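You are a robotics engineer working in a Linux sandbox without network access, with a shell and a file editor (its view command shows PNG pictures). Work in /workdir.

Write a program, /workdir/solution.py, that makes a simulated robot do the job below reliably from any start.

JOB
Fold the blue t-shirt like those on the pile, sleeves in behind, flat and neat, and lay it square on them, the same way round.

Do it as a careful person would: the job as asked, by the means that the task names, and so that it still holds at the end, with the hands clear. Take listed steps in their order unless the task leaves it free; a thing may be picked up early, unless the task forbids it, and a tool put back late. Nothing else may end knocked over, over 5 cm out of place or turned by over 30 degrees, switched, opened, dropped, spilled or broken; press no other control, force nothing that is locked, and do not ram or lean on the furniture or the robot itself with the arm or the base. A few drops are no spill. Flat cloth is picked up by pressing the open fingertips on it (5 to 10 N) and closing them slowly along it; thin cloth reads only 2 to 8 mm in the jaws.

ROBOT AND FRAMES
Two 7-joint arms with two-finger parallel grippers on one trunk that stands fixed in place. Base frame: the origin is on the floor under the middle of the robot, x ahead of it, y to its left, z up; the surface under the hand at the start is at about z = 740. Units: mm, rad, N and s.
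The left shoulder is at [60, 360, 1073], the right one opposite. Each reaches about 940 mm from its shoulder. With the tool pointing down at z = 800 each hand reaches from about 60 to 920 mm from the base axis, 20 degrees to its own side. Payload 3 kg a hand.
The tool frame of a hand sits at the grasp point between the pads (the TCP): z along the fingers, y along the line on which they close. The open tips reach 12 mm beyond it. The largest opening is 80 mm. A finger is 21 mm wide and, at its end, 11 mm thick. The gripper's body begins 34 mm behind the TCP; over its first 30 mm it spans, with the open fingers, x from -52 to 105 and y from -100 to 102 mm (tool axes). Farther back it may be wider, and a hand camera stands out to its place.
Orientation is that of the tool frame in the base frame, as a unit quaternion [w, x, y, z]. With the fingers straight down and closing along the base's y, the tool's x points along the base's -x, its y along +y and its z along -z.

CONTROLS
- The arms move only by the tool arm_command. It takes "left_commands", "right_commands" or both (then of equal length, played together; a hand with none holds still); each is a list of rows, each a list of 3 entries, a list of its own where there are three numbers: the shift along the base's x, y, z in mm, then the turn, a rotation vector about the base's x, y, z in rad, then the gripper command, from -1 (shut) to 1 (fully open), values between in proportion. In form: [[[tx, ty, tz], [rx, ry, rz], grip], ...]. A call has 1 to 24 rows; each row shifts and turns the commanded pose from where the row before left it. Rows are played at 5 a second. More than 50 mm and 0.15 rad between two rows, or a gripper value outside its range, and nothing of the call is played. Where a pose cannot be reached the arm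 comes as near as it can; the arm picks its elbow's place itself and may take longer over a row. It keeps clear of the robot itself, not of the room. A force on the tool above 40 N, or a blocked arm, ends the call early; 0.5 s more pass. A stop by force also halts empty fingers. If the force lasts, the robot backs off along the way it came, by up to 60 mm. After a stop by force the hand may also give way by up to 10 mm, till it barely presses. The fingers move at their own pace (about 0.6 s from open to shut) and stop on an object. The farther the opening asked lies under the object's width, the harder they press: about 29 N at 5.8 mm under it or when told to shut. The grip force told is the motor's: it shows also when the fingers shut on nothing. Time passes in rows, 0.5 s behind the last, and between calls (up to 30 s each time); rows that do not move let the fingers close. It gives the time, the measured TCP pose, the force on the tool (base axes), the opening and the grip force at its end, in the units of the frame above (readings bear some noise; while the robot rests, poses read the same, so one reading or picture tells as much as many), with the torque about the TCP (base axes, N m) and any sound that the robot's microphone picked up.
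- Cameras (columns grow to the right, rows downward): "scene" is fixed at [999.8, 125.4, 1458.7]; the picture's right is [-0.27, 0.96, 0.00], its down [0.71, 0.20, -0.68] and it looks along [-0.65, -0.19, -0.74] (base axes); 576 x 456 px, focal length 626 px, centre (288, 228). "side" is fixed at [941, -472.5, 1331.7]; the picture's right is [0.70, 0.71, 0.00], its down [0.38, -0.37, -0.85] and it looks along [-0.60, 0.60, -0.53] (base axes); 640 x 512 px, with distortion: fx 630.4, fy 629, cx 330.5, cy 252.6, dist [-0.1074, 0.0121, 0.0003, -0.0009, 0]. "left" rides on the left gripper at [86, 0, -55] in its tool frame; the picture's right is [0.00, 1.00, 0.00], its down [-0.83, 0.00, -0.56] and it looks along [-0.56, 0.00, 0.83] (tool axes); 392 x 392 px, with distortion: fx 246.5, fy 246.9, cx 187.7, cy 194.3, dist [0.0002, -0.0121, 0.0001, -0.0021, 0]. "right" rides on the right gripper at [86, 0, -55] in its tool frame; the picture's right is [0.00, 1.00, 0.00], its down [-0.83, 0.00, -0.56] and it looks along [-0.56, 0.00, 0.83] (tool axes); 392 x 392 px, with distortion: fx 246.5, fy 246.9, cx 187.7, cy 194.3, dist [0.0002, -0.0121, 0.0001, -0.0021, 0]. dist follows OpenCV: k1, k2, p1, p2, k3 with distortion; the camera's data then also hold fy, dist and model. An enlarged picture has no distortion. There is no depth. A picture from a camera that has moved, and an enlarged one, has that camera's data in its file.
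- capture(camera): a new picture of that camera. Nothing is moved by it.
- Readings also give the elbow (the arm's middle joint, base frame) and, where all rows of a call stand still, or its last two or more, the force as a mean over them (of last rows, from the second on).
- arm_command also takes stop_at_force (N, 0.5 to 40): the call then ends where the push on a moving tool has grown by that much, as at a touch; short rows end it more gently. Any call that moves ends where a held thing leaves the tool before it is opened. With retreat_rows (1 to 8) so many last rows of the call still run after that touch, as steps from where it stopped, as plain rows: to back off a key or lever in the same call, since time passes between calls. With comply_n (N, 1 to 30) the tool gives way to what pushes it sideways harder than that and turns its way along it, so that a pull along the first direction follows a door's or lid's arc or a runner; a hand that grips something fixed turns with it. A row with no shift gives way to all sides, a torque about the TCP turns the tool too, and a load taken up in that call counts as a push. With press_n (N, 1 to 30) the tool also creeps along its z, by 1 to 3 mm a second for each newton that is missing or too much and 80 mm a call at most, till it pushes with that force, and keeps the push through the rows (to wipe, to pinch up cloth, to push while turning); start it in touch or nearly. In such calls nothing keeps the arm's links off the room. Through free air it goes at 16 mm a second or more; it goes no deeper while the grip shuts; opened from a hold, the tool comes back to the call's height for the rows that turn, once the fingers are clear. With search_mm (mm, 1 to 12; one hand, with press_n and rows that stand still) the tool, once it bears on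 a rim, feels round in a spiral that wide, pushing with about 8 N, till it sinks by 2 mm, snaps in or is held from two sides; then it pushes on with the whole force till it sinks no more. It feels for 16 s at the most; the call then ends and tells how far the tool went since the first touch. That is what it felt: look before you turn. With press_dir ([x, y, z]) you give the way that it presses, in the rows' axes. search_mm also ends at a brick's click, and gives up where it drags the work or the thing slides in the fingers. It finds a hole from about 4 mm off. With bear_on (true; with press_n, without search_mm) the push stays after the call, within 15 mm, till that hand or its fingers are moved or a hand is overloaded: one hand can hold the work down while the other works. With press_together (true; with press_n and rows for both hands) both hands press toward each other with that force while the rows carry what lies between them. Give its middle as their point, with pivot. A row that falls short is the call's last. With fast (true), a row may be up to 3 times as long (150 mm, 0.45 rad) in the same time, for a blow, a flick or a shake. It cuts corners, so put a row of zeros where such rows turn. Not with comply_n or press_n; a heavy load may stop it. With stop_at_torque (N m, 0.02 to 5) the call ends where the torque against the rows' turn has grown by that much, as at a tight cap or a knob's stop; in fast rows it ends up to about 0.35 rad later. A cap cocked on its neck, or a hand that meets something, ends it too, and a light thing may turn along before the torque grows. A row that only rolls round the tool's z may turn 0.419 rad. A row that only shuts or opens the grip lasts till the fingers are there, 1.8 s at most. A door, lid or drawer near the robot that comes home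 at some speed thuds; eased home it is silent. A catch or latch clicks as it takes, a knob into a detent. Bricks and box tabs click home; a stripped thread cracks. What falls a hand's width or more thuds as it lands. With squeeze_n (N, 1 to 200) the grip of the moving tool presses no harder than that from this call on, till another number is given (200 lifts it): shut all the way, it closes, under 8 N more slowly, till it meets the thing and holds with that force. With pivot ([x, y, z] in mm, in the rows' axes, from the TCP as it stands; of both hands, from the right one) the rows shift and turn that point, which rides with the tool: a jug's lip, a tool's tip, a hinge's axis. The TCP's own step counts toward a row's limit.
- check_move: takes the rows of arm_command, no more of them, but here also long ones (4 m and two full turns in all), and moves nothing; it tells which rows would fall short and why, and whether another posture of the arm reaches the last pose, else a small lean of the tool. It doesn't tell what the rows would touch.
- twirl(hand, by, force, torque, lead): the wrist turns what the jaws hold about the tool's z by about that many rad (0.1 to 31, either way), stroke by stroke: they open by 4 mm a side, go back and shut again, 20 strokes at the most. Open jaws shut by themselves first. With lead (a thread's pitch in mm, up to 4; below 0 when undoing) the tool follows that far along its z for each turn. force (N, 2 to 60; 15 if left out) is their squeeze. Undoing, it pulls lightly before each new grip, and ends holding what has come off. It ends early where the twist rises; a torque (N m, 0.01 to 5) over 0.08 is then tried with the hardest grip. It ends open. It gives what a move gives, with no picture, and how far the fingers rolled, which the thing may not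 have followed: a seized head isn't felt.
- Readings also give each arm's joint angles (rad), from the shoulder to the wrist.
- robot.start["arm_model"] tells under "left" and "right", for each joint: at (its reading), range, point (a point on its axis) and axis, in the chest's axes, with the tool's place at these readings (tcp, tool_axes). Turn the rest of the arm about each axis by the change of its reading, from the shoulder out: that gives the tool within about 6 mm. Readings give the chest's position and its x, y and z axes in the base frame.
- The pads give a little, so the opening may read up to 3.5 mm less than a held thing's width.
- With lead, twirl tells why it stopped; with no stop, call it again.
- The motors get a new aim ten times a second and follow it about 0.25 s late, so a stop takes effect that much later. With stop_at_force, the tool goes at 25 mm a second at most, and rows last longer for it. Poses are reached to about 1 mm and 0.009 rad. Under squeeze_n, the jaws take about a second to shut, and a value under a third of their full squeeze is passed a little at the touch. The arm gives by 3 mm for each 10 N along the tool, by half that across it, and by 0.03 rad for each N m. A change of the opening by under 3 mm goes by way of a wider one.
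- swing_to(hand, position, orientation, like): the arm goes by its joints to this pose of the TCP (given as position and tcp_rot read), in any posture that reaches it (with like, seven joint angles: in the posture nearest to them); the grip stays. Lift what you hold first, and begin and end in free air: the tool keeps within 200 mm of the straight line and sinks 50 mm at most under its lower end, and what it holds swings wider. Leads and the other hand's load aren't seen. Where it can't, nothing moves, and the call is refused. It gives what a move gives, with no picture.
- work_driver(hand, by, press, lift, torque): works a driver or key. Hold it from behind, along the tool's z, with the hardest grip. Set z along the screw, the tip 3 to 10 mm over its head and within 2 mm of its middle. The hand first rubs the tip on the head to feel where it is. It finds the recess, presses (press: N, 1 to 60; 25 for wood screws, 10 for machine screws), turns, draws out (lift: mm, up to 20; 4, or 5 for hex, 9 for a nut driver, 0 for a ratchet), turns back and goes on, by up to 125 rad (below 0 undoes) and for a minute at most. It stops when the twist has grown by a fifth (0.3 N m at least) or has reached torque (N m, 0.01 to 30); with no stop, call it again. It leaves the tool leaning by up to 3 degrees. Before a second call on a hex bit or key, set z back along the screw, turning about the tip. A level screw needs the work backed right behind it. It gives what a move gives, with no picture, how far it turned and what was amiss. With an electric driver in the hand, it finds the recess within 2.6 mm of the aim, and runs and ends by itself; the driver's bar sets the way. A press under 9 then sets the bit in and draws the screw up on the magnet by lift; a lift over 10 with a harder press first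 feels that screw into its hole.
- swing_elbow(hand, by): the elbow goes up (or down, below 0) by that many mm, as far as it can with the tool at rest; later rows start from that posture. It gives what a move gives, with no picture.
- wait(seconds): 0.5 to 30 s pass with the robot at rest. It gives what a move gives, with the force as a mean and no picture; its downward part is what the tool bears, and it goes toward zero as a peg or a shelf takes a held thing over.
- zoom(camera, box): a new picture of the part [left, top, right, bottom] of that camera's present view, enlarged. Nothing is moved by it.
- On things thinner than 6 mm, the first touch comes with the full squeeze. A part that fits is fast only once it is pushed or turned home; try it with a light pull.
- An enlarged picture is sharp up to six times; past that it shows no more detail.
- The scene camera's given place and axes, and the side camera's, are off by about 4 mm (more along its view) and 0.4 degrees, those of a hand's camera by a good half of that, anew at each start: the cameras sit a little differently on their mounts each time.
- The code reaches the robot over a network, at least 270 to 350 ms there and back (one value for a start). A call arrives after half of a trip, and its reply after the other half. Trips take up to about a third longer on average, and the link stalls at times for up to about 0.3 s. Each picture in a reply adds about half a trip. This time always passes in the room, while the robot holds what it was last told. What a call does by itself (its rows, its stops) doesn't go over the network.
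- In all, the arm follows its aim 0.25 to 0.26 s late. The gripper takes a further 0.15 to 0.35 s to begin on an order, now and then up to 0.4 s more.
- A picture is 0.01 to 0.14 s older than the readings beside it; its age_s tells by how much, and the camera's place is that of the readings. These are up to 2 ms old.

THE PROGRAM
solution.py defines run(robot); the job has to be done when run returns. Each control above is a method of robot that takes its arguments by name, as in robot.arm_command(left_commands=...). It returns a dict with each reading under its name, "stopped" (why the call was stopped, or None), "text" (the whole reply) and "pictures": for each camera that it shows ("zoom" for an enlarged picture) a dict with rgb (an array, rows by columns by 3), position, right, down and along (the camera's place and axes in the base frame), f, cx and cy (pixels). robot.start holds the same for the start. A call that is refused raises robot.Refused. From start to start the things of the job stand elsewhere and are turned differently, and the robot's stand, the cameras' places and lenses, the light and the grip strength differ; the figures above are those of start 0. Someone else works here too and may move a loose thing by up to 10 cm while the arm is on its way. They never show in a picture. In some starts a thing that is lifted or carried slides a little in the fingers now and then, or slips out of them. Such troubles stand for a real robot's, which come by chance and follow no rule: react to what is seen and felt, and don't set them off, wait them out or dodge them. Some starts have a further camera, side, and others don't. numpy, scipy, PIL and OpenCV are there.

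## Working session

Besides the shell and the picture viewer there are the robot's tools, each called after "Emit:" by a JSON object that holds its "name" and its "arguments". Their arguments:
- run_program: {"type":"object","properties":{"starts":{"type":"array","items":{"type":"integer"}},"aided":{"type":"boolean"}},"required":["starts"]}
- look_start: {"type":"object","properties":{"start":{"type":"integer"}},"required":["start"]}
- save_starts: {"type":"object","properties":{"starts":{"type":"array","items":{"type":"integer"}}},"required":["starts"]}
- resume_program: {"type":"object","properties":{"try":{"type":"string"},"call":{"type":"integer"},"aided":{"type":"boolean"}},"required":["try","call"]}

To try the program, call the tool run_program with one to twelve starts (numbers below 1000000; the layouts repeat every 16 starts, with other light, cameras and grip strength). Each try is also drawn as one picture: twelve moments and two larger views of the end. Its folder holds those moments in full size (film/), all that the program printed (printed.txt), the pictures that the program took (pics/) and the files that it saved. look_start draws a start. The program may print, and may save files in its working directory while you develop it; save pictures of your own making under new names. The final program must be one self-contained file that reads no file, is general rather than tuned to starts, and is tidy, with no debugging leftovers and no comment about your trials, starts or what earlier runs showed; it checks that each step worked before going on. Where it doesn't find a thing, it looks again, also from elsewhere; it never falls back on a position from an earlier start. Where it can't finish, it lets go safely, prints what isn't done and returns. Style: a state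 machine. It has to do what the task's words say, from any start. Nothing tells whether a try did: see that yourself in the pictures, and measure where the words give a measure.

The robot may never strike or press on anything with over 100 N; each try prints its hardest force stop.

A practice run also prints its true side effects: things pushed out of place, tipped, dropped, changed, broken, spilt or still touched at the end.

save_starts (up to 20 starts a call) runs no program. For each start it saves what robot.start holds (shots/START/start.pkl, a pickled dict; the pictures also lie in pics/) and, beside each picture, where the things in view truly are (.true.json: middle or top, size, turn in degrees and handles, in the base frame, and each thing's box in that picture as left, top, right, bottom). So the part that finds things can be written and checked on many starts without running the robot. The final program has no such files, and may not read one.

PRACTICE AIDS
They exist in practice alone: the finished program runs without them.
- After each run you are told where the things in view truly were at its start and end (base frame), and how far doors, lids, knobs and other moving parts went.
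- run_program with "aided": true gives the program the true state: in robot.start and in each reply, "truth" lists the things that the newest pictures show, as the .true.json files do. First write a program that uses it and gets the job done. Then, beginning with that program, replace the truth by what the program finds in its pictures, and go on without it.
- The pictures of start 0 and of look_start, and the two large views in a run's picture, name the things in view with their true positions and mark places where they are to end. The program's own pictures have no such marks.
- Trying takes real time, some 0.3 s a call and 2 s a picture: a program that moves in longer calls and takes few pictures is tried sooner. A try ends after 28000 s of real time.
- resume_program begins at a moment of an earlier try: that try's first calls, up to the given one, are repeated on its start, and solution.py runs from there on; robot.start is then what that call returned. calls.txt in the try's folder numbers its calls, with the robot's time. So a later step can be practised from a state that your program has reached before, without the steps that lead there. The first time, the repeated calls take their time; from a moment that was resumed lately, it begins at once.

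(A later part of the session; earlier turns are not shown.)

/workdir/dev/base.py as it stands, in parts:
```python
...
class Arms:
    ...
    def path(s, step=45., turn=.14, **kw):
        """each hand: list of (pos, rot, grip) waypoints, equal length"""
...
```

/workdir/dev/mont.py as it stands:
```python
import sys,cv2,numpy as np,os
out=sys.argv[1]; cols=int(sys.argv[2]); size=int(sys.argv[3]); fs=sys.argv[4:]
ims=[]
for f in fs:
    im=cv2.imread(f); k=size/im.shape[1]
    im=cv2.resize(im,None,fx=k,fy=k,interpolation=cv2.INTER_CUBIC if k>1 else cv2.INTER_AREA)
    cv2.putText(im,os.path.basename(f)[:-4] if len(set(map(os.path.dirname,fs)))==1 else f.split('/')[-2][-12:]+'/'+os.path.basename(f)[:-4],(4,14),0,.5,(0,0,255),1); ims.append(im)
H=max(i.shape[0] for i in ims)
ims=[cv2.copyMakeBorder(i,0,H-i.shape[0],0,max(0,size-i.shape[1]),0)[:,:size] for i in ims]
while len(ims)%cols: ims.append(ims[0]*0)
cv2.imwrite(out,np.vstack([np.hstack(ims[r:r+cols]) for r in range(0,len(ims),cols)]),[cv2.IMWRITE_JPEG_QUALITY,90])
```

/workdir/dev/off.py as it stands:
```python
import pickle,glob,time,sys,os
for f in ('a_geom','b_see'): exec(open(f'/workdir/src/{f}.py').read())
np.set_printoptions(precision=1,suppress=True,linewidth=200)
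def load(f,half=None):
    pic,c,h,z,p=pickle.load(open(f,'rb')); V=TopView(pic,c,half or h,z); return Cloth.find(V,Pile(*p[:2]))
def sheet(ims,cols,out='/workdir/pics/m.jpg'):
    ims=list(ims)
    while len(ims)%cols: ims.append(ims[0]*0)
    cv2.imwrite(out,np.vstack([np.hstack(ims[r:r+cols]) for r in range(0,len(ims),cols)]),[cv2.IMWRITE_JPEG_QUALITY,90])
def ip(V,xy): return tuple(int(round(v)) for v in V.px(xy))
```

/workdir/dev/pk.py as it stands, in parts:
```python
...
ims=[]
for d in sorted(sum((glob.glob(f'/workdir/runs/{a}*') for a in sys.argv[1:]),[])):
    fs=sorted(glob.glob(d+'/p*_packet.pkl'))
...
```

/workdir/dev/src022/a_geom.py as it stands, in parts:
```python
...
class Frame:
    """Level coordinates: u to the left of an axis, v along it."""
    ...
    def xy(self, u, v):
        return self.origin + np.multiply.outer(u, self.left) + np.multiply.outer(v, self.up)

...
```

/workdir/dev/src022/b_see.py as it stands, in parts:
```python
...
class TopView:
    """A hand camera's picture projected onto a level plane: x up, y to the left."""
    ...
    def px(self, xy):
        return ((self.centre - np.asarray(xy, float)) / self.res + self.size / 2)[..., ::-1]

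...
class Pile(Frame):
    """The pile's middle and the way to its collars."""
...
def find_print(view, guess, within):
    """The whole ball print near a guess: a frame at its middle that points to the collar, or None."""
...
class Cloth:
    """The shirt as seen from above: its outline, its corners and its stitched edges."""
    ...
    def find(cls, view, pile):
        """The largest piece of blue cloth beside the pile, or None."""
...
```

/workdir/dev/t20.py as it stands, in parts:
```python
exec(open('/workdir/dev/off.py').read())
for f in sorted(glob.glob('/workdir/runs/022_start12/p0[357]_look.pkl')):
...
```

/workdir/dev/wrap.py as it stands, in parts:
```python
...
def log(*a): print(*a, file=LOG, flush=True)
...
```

```bash
cd /workdir; python3 dev/mont.py pics/m.jpg 4 450 runs/023_start21/p{06,11,12,14}_look.jpg runs/023_start21/p*_end.jpg runs/023_start22/p*_end.jpg runs/023_start26/p0[78]_look.jpg runs/023_start26/p*_end.jpg; grep -A12 "^FOLD_HALF" runs/023_start21/log.txt | cut -c1-330; grep -A4 "^FOLD_SIDE t=118" runs/023_start21/log.txt | cut -c1-330
```

```text
FOLD_HALF t=313
   [315.7 r1] n=3  r:[ 521 -518 1031] e=[0.7 1.5 0.9] w=79.9 F=[1.1, 1.0, -0.8] q=[-0.4 -0.1  0.   2.3  0.   0.9 -0.3]
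   SWING left [568.1 103.8 940. ] 318.3 [ 0.3  0.2  0.1  2.2  0.5  0.6 -1.4] None
   [321.9 r3] n=8  l:[571 106 799] e=[ 2.5  2.  -3. ] w=50.2 F=[0.8, -0.2, -0.5] q=[-0.1  0.6  0.5  2.2  0.2  0.3 -1.3] r:[577 -23 805] e=[-2.8 -0.9  3.1] w=50.1 F=[0.1, -0.2, -0.9] q=[ 0.1  0.6  0.4  2.   0.2  0.4 -1.3]
   [323.6 r9] n=4  l:[570 105 758] e=[1.5 1.3 2.3] w=50.2 F=[1.0, 0.7, 5.8] q=[-0.1  0.7  0.5  2.2  0.1  0.2 -1.3] r:[579 -21 758] e=[-0.6  0.7  2.7] w=50.1 F=[-0.1, 0.4, 4.3] q=[ 0.2  0.8  0.4  2.   0.1  0.3 -1.4]
   [327.4 r41] n=3  l:[568 105 762] e=[-0.6  1.5 -1.3] w=6.7 F=[0.6, 0.0, -0.2] q=[-0.1  0.7  0.5  2.2  0.1  0.2 -1.3] r:[580 -21 763] e=[-0.2  0.4  0.1] w=3.7 F=[0.8, 0.4, 0.0] q=[ 0.1  0.7  0.4  2.   0.1  0.3 -1.4]
   [332.1 r45] n=15  l:[ 624 -288 1018] e=[-0.9 -0.  -4.2] w=6.7 F=[0.0, -0.1, 0.1] q=[ 0.6  0.9  0.4  1.  -0.2  0.8 -0.3] r:[ 678 -403 1021] e=[ 2.1  0.  -1.2] w=3.7 F=[0.0, -0.6, -0.4] q=[-0.4  0.4  0.3  1.7  0.2  1.3 -2.2]
   [336.0 r48] n=11  l:[ 449 -364  811] e=[1.9 2.8 0.8] w=6.7 F=[1.0, 0.2, 1.9] q=[ 0.9  1.1  0.2  1.1 -0.3  0.6  0.1] r:[ 498 -480  809] e=[ 0.9  2.2 -0.9] w=3.7 F=[0.7, 0.5, 0.5] q=[-0.6  0.3  0.2  2.4  0.3  0.7 -2.5]
   [338.6 r25] n=3  l:[ 448 -366  855] e=[ 0.9  0.8 -0.3] w=35.7 F=[-0.4, 0.7, -0.7] q=[ 0.9  1.   0.3  1.2 -0.3  0.6  0.1] r:[ 498 -482  855] e=[ 0.9 -0.5 -0.3] w=35.5 F=[-0.8, 0.1, 0.1] q=[-0.6  0.2  0.2  2.4  0.3  0.8 -2.5]
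CHECK_STACK t=339
   [342.5 r3] n=11  r:[ 603 -388 1058] e=[0.4 0.9 0.8] w=80.1 F=[1.0, -0.3, 0.3] q=[-0.2  0.2  0.2  1.7 -0.1  1.5 -0. ] l:[ 518  521 1026] e=[-2.4  0.7 -4.1] w=79.9 F=[-0.9, -0.9, -0.3] q=[-0.1 -0.1 -0.2  2.3 -0.   0.9 -0.3]
   p15_packet score 0.73 off [0.4 3.8] -0.9 astray 171
   [345.9 r2] n=6  r:[ 498 -508  981] e=[-2.5  0.8  1. ] w=80.1 F=[-0.1, -0.8, -0.7] q=[-0.4 -0.1 -0.   2.5  0.3  0.8 -1.8]
FOLD_SIDE t=118
   [122.4 r2] n=8  l:[ 519  519 1036] e=[-0.8 -1.4  6. ] w=79.9 F=[0.0, 0.2, -0.3] q=[-0.3 -0.1 -0.   2.3  0.   1.  -0.3] r:[358 112 959] e=[-0.4  1.9  9.2] w=80.2 F=[0.2, -0.5, 0.1] q=[ 0.4  0.2  0.6  2.2 -0.2  0.8  1.1]
   [124.7 r1] n=7  r:[357 110 812] e=[-0.9  0.6 11.2] w=40.2 F=[-1.3, 0.1, 0.4] q=[ 0.6  0.5  0.4  2.2 -0.4  0.5  1.3] l:[736 100 802] e=[-4.4 -5.3  2.1] w=40.0 F=[-0.1, 0.1, 1.8] q=[ 0.2  0.9  0.2  1.4 -0.3  0.8  0.5]
   [127.1 r16] n=4  r:[356 109 760] e=[-2.3 -1.   6.2] w=40.2 F=[-1.0, 0.1, -0.2] q=[ 0.6  0.6  0.3  2.1 -0.5  0.4  1.4] l:[739 108 756] e=[-1.6  2.6  3.1] w=40.0 F=[0.4, -0.5, -0.1] q=[ 0.2  1.   0.2  1.4 -0.3  0.8  0.5]
   [133.3 r58] n=3  r:[357 109 767] e=[-1.5 -0.7  6. ] w=0.1 F=[-0.5, -0.2, -0.2] q=[ 0.6  0.6  0.4  2.1 -0.5  0.5  1.3] l:[739 108 763] e=[-1.3  2.2  1.8] w=3.8 F=[-0.3, 0.2, -0.4] q=[ 0.2  1.   0.2  1.4 -0.3  0.8  0.5]
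```

View /workdir/pics/m.jpg

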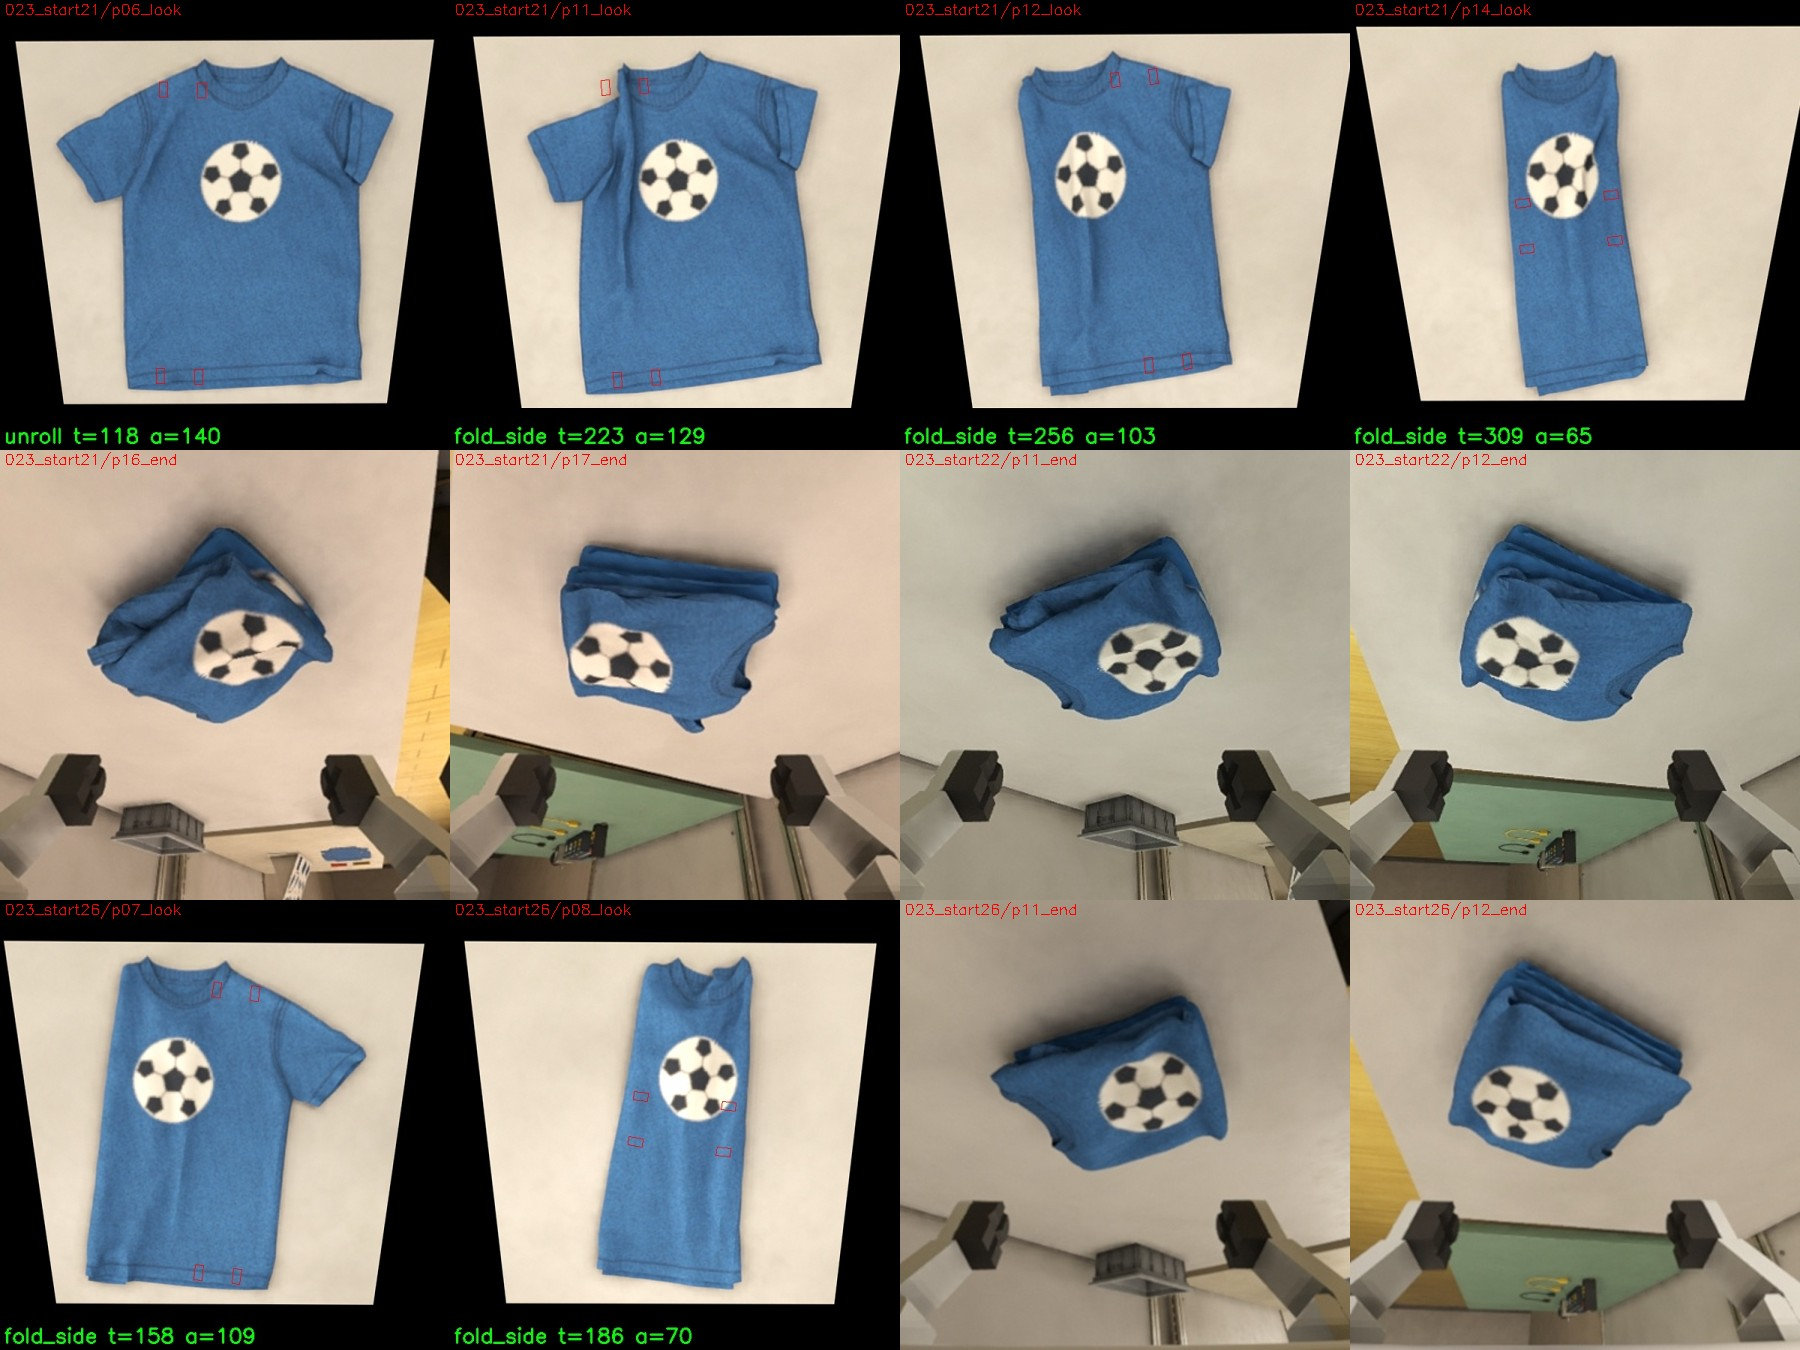

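```bash
cd /workdir; python3 - <<'E'
import pickle,cv2,numpy as np,glob
ims=[]
for f,box in (('023_start21/p16_end',(60,50,310,300)),('023_start21/p15_packet',(70,70,320,320)),('023_start22/p11_end',(60,50,310,300))):
    p=pickle.load(open(f'runs/{f}.pkl','rb')); p=p[0] if isinstance(p,tuple) else p
    im=p['rgb'][box[1]:box[3],box[0]:box[2],::-1].astype('f'); im=255*(im/255)**.6
    ims.append(cv2.resize(im,(650,650),interpolation=cv2.INTER_CUBIC).clip(0,255).astype('u1'))
cv2.imwrite('pics/m.jpg',np.hstack(ims))
E
ls runs/023_start21/film runs/023_start21/pics | head -60
```

```text
runs/023_start21/film:
00_0s.png
01_24s.png
02_48s.png
03_69s.png
04_87s.png
05_106s.png
06_135s.png
07_165s.png
08_201s.png
09_243s.png
10_304s.png
11_355s.png

runs/023_start21/pics:
000_left.json
000_left.png
000_right.json
000_right.png
000_scene.json
000_scene.png
000_side.json
000_side.png
002_left.json
002_left.png
003_right.json
003_right.png
005_left.json
005_left.png
006_right.json
006_right.png
009_left.json
009_left.png
010_zoom.json
010_zoom.png
022_left.json
022_left.png
023_zoom.json
023_zoom.png
036_left.json
036_left.png
037_zoom.json
037_zoom.png
050_left.json
050_left.png
052_zoom.json
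052_zoom.png
065_left.json
065_left.png
066_zoom.json
066_zoom.png
073_left.json
073_left.png
075_left.json
075_left.png
076_zoom.json
076_zoom.png
086_left.json
086_left.png
088_left.json
```

View /workdir/pics/m.jpg

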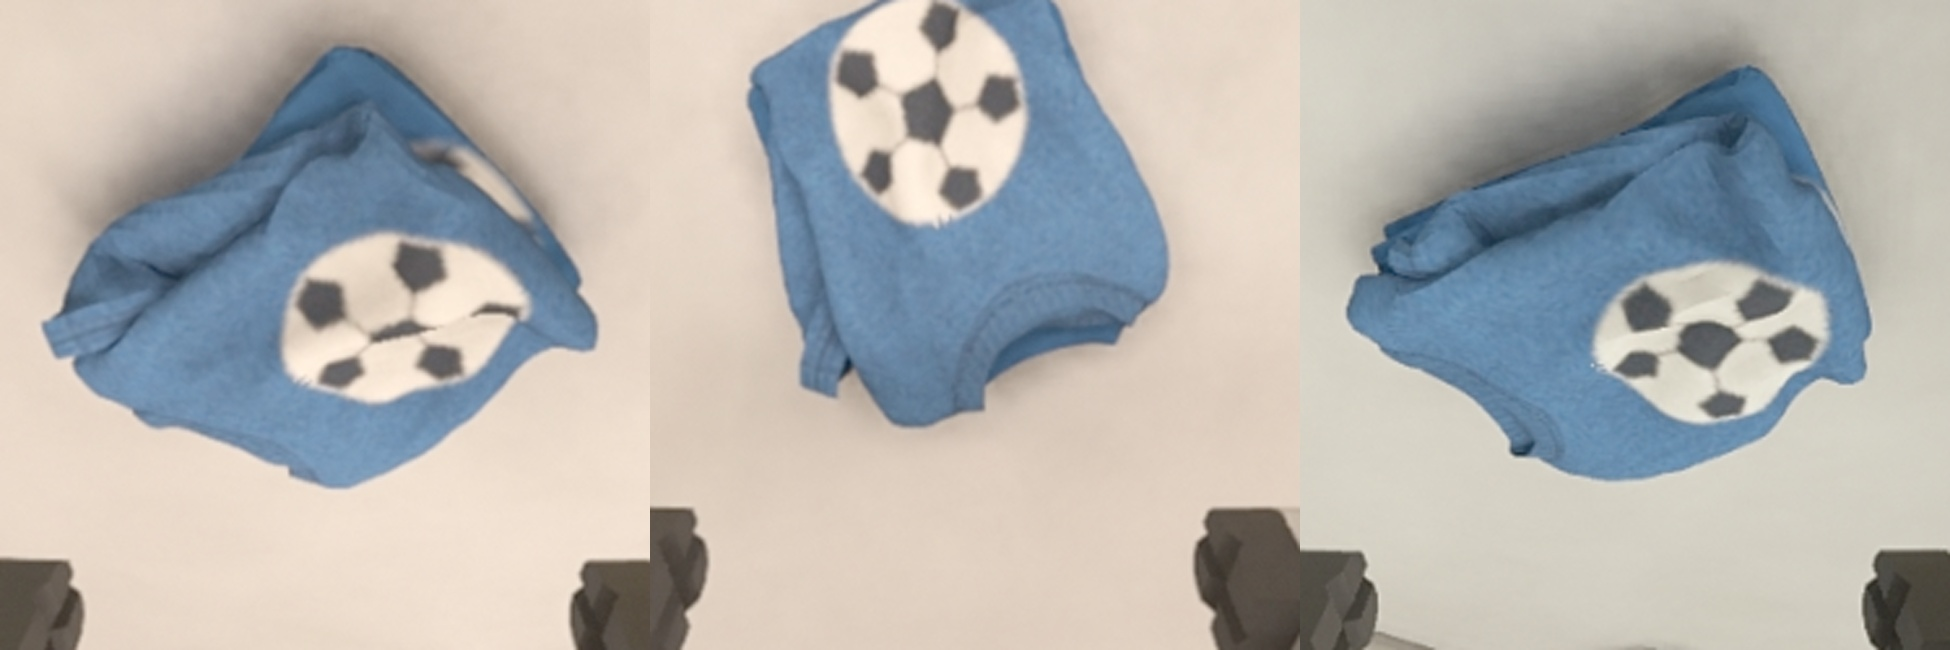

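```bash
cd /workdir; cat > dev/strip.py <<'E'
exec(open('/workdir/dev/off.py').read())
rows=[]
for d in sorted(sum((glob.glob(f'/workdir/runs/{a}*') for a in sys.argv[1:]),[])):
    L=open(d+'/log.txt').read().split('\n'); last={}
    for k,l in enumerate(L):
        if l.strip().startswith('folds') and ' ok ' in l:
            name=[x.split()[0] for x in L[:k] if '_look' in x][-1]; n=int(l.split()[1])
            if n==0 or n not in last or True: last[n]=name
    if len(last)<3: continue
    ims=[]
    for n,w in ((0,250),(1,250),(2,110)):
        pic,c,h,z,p=pickle.load(open(f'{d}/{last[n]}.pkl','rb')); V=TopView(pic,c,h,z); C=Cloth.find(V,Pile(*p[:2]))
        B=find_print(V,Frame(C.middle+[55,0],[1,0]),130)
        u,v=np.meshgrid(-np.arange(-w if n!=1 else -110,w,1.1),-np.arange(-170,295,1.1)); px=V.px(B.xy(u,v)).astype('f')
        im=cv2.remap(V.rgb,px[...,0],px[...,1],cv2.INTER_CUBIC)[:,:,::-1].astype('f'); im=(255*(im/255)**.7).astype('u1')
        if n!=1: ims.append(im)
    im=np.hstack(ims).copy(); cv2.putText(im,os.path.basename(d),(5,20),0,.6,(0,0,255),2); rows.append(im)
sheet(rows,3)
E
python3 dev/strip.py 022 023
```

```text
(no output)
```

View /workdir/pics/m.jpg

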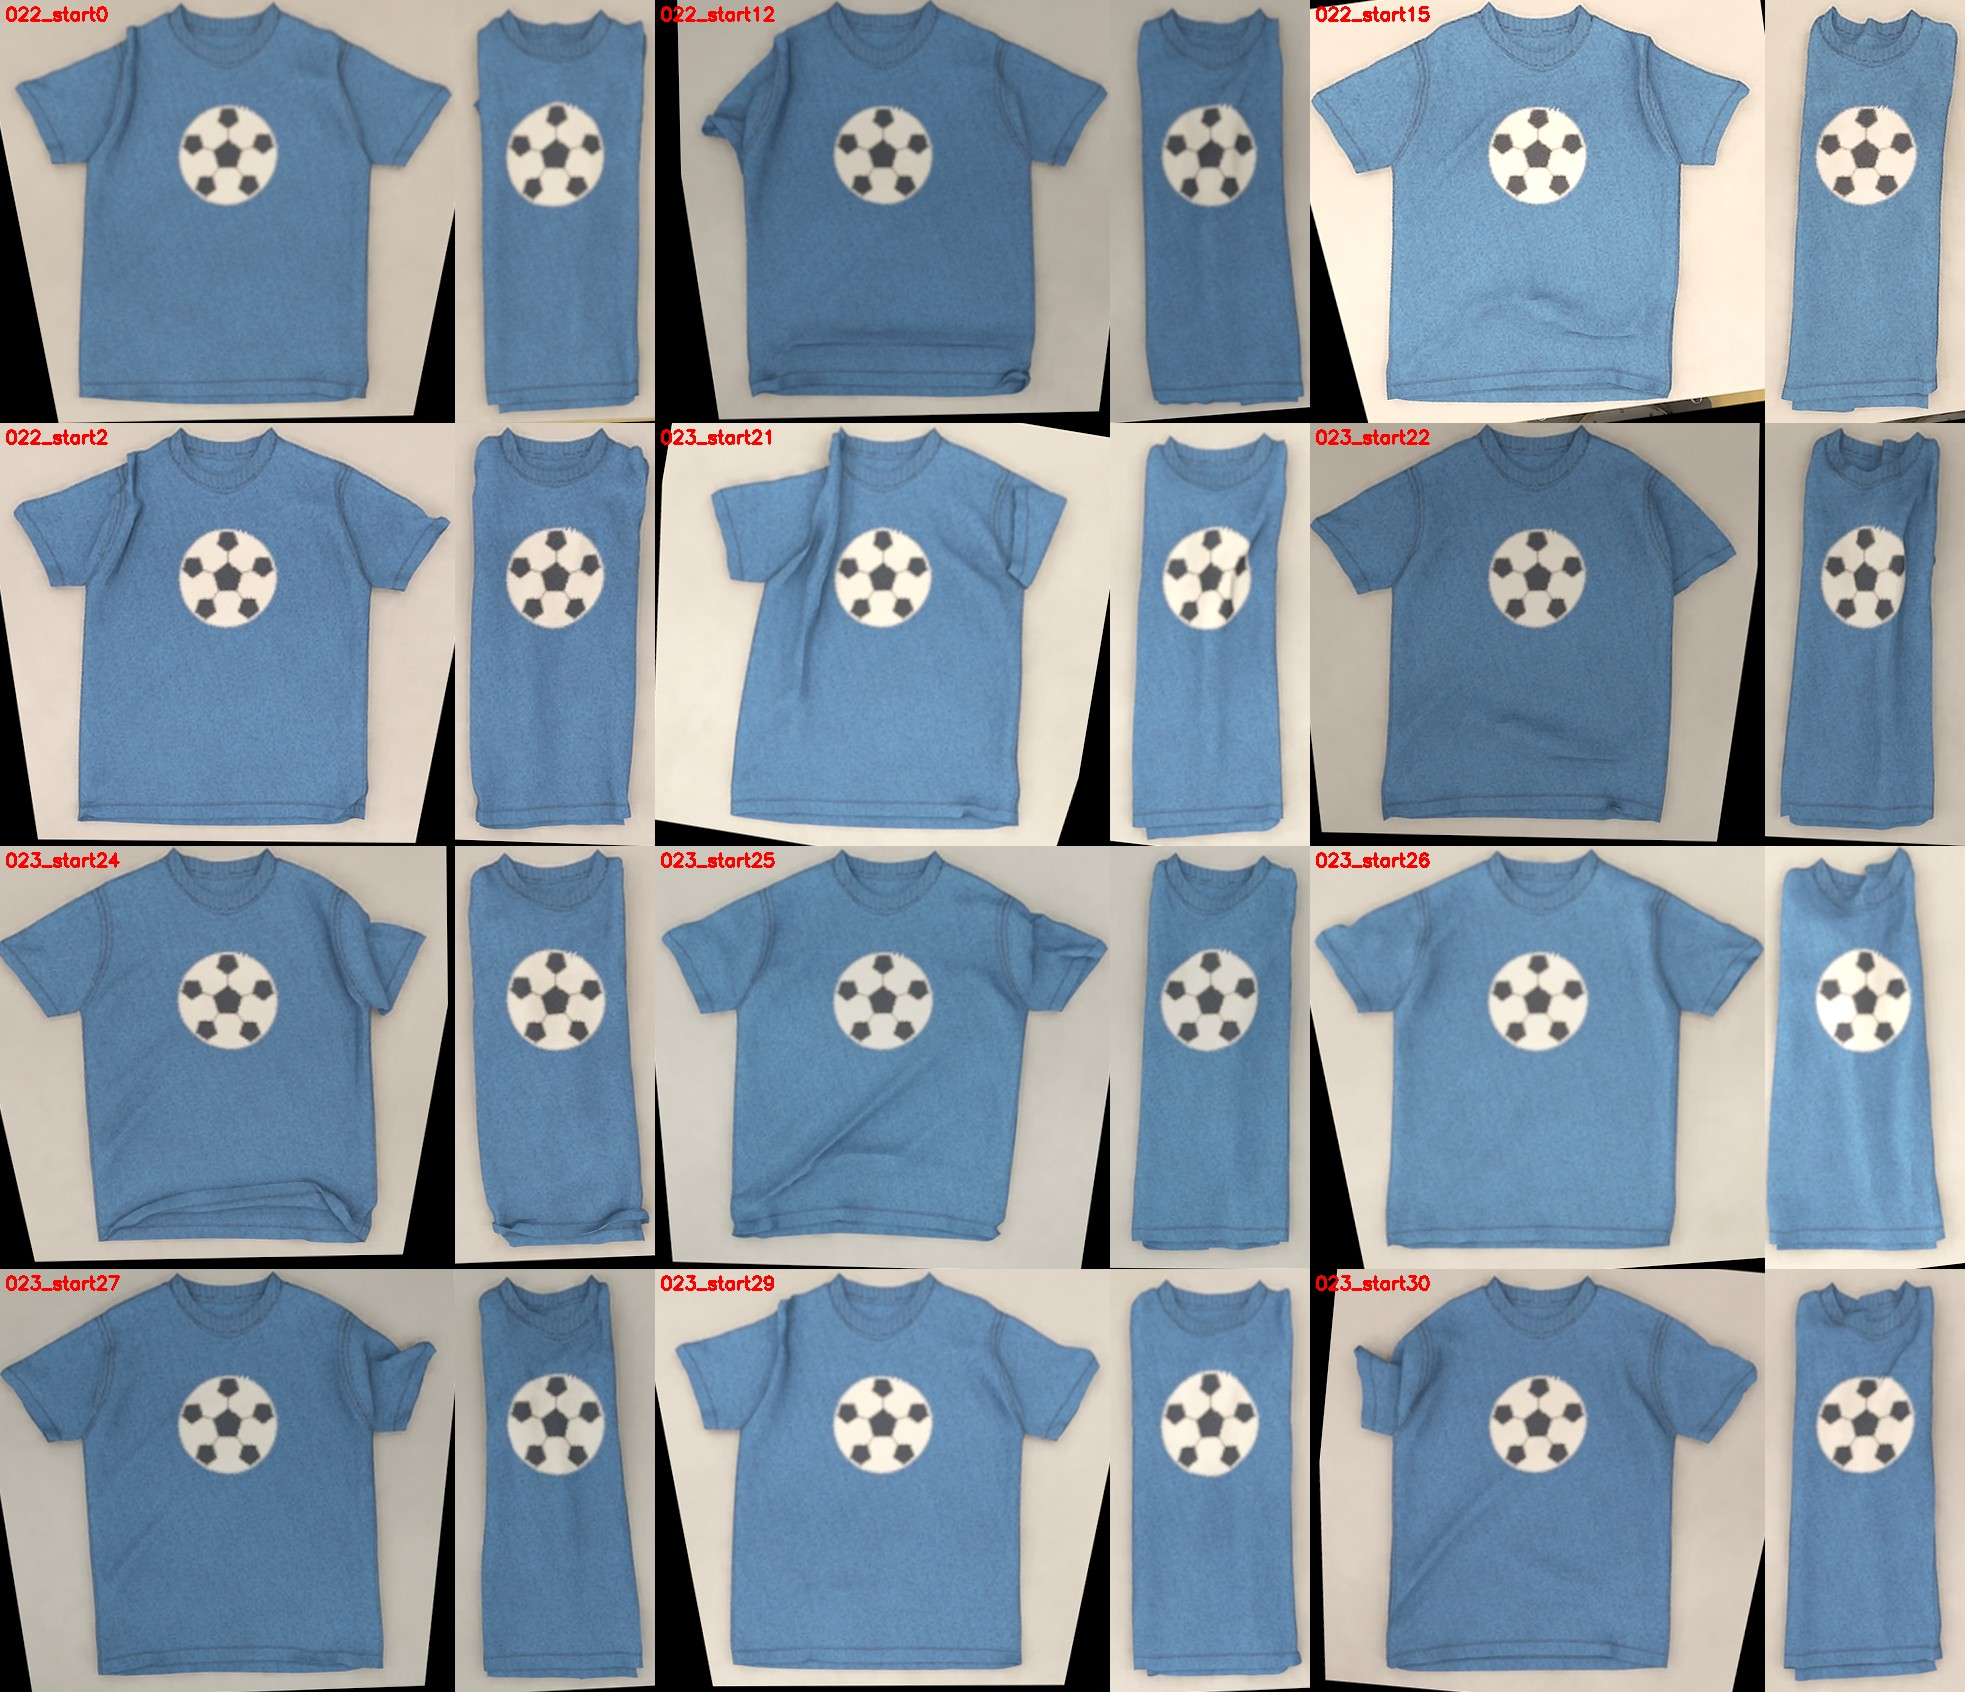

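```bash
cd /workdir; python3 - <<'E'
import glob,re,numpy as np
R=[]
for f in sorted(glob.glob('runs/02[23]*/log.txt')):
    L=open(f).read().split('\n'); st=''
    for a,b in zip(L,L[1:]):
        if re.match('[A-Z_]+ t=',a): st=a.split()[0]
        if ' n=4 ' in a and ' n=3 ' in b and st in('HANG','SPREAD','LAY_BY_HEM','DRAW_UP','FOLD_SIDE','FOLD_HALF'):
            pat=r'([lr]):\[([^\]]*)\] e=\[([^\]]*)\] w=([\d.-]+) F=\[([^\]]*)\]'
            A={m[0]:m for m in re.findall(pat,a)}; B={m[0]:m for m in re.findall(pat,b)}
            for h in A:
                if h in B and float(A[h][3])>30 and float(B[h][3])<28: R.append((st,float(A[h][2].split()[2]),float(A[h][4].split(',')[2]),float(B[h][3])))
for st in sorted({r[0] for r in R}):
    r=np.array([x[1:] for x in R if x[0]==st]); print(st,len(r),'e',np.percentile(r[:,0],[0,10,50,90,100]).round(1),'F',np.percentile(r[:,1],[0,10,50,90,100]).round(1),'w',np.percentile(r[:,2],[0,10,50,90,100]).round(1))
r=np.array([x[1:] for x in R if x[0] in('FOLD_SIDE','DRAW_UP','LAY_BY_HEM')])
for lo in np.arange(-3,9): 
    s=r[(r[:,0]>=lo)&(r[:,0]<lo+1)]
    if len(s): print(lo,len(s),'F',np.percentile(s[:,1],[0,50,100]).round(1),'w',np.percentile(s[:,2],[0,50,100]).round(1))
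E
```

```text
DRAW_UP 12 e [0.9 1.  1.2 1.7 2.2] F [-0.4  1.7  3.6  6.8  7.1] w [2.6 3.  3.5 4.6 4.7]
FOLD_HALF 26 e [1.2 2.3 3.2 3.5 3.8] F [ 3.3  4.4  6.3  9.9 11.7] w [3.7 4.2 6.  6.6 6.9]
FOLD_SIDE 64 e [1.1 1.2 1.6 6.  8. ] F [-0.7  0.2  3.6  7.1  8.5] w [0.  2.  3.8 4.3 4.7]
HANG 22 e [0.9 1.3 2.1 2.7 5.7] F [ 1.3  1.6  4.4  9.5 11.3] w [3.3 3.9 4.9 6.9 8.1]
LAY_BY_HEM 26 e [1.  1.1 1.3 1.8 2.6] F [0.  1.3 2.6 4.6 5.7] w [2.2 3.  3.4 4.2 5.2]
SPREAD 62 e [-1.3 -0.5  1.   2.1  2.8] F [-1.3 -0.2  1.8  5.2  8.2] w [ 2.3  3.3  3.8  5.7 25.3]
0 1 F [6.3 6.3 6.3] w [3.5 3.5 3.5]
1 75 F [0.3 3.5 8.5] w [2.2 3.7 5.2]
2 10 F [-0.4  0.8  6.8] w [3.  3.7 4.4]
3 5 F [-0.7  0.6  5.3] w [0.4 3.6 3.8]
4 1 F [4.7 4.7 4.7] w [2.3 2.3 2.3]
5 3 F [5.8 6.6 7.3] w [2.  2.6 3.5]
6 3 F [-0.2  0.1  7.5] w [0.  0.1 2. ]
7 3 F [0.  0.2 8. ] w [0.1 0.3 2.5]
8 1 F [0.2 0.2 0.2] w [0. 0. 0.]
```

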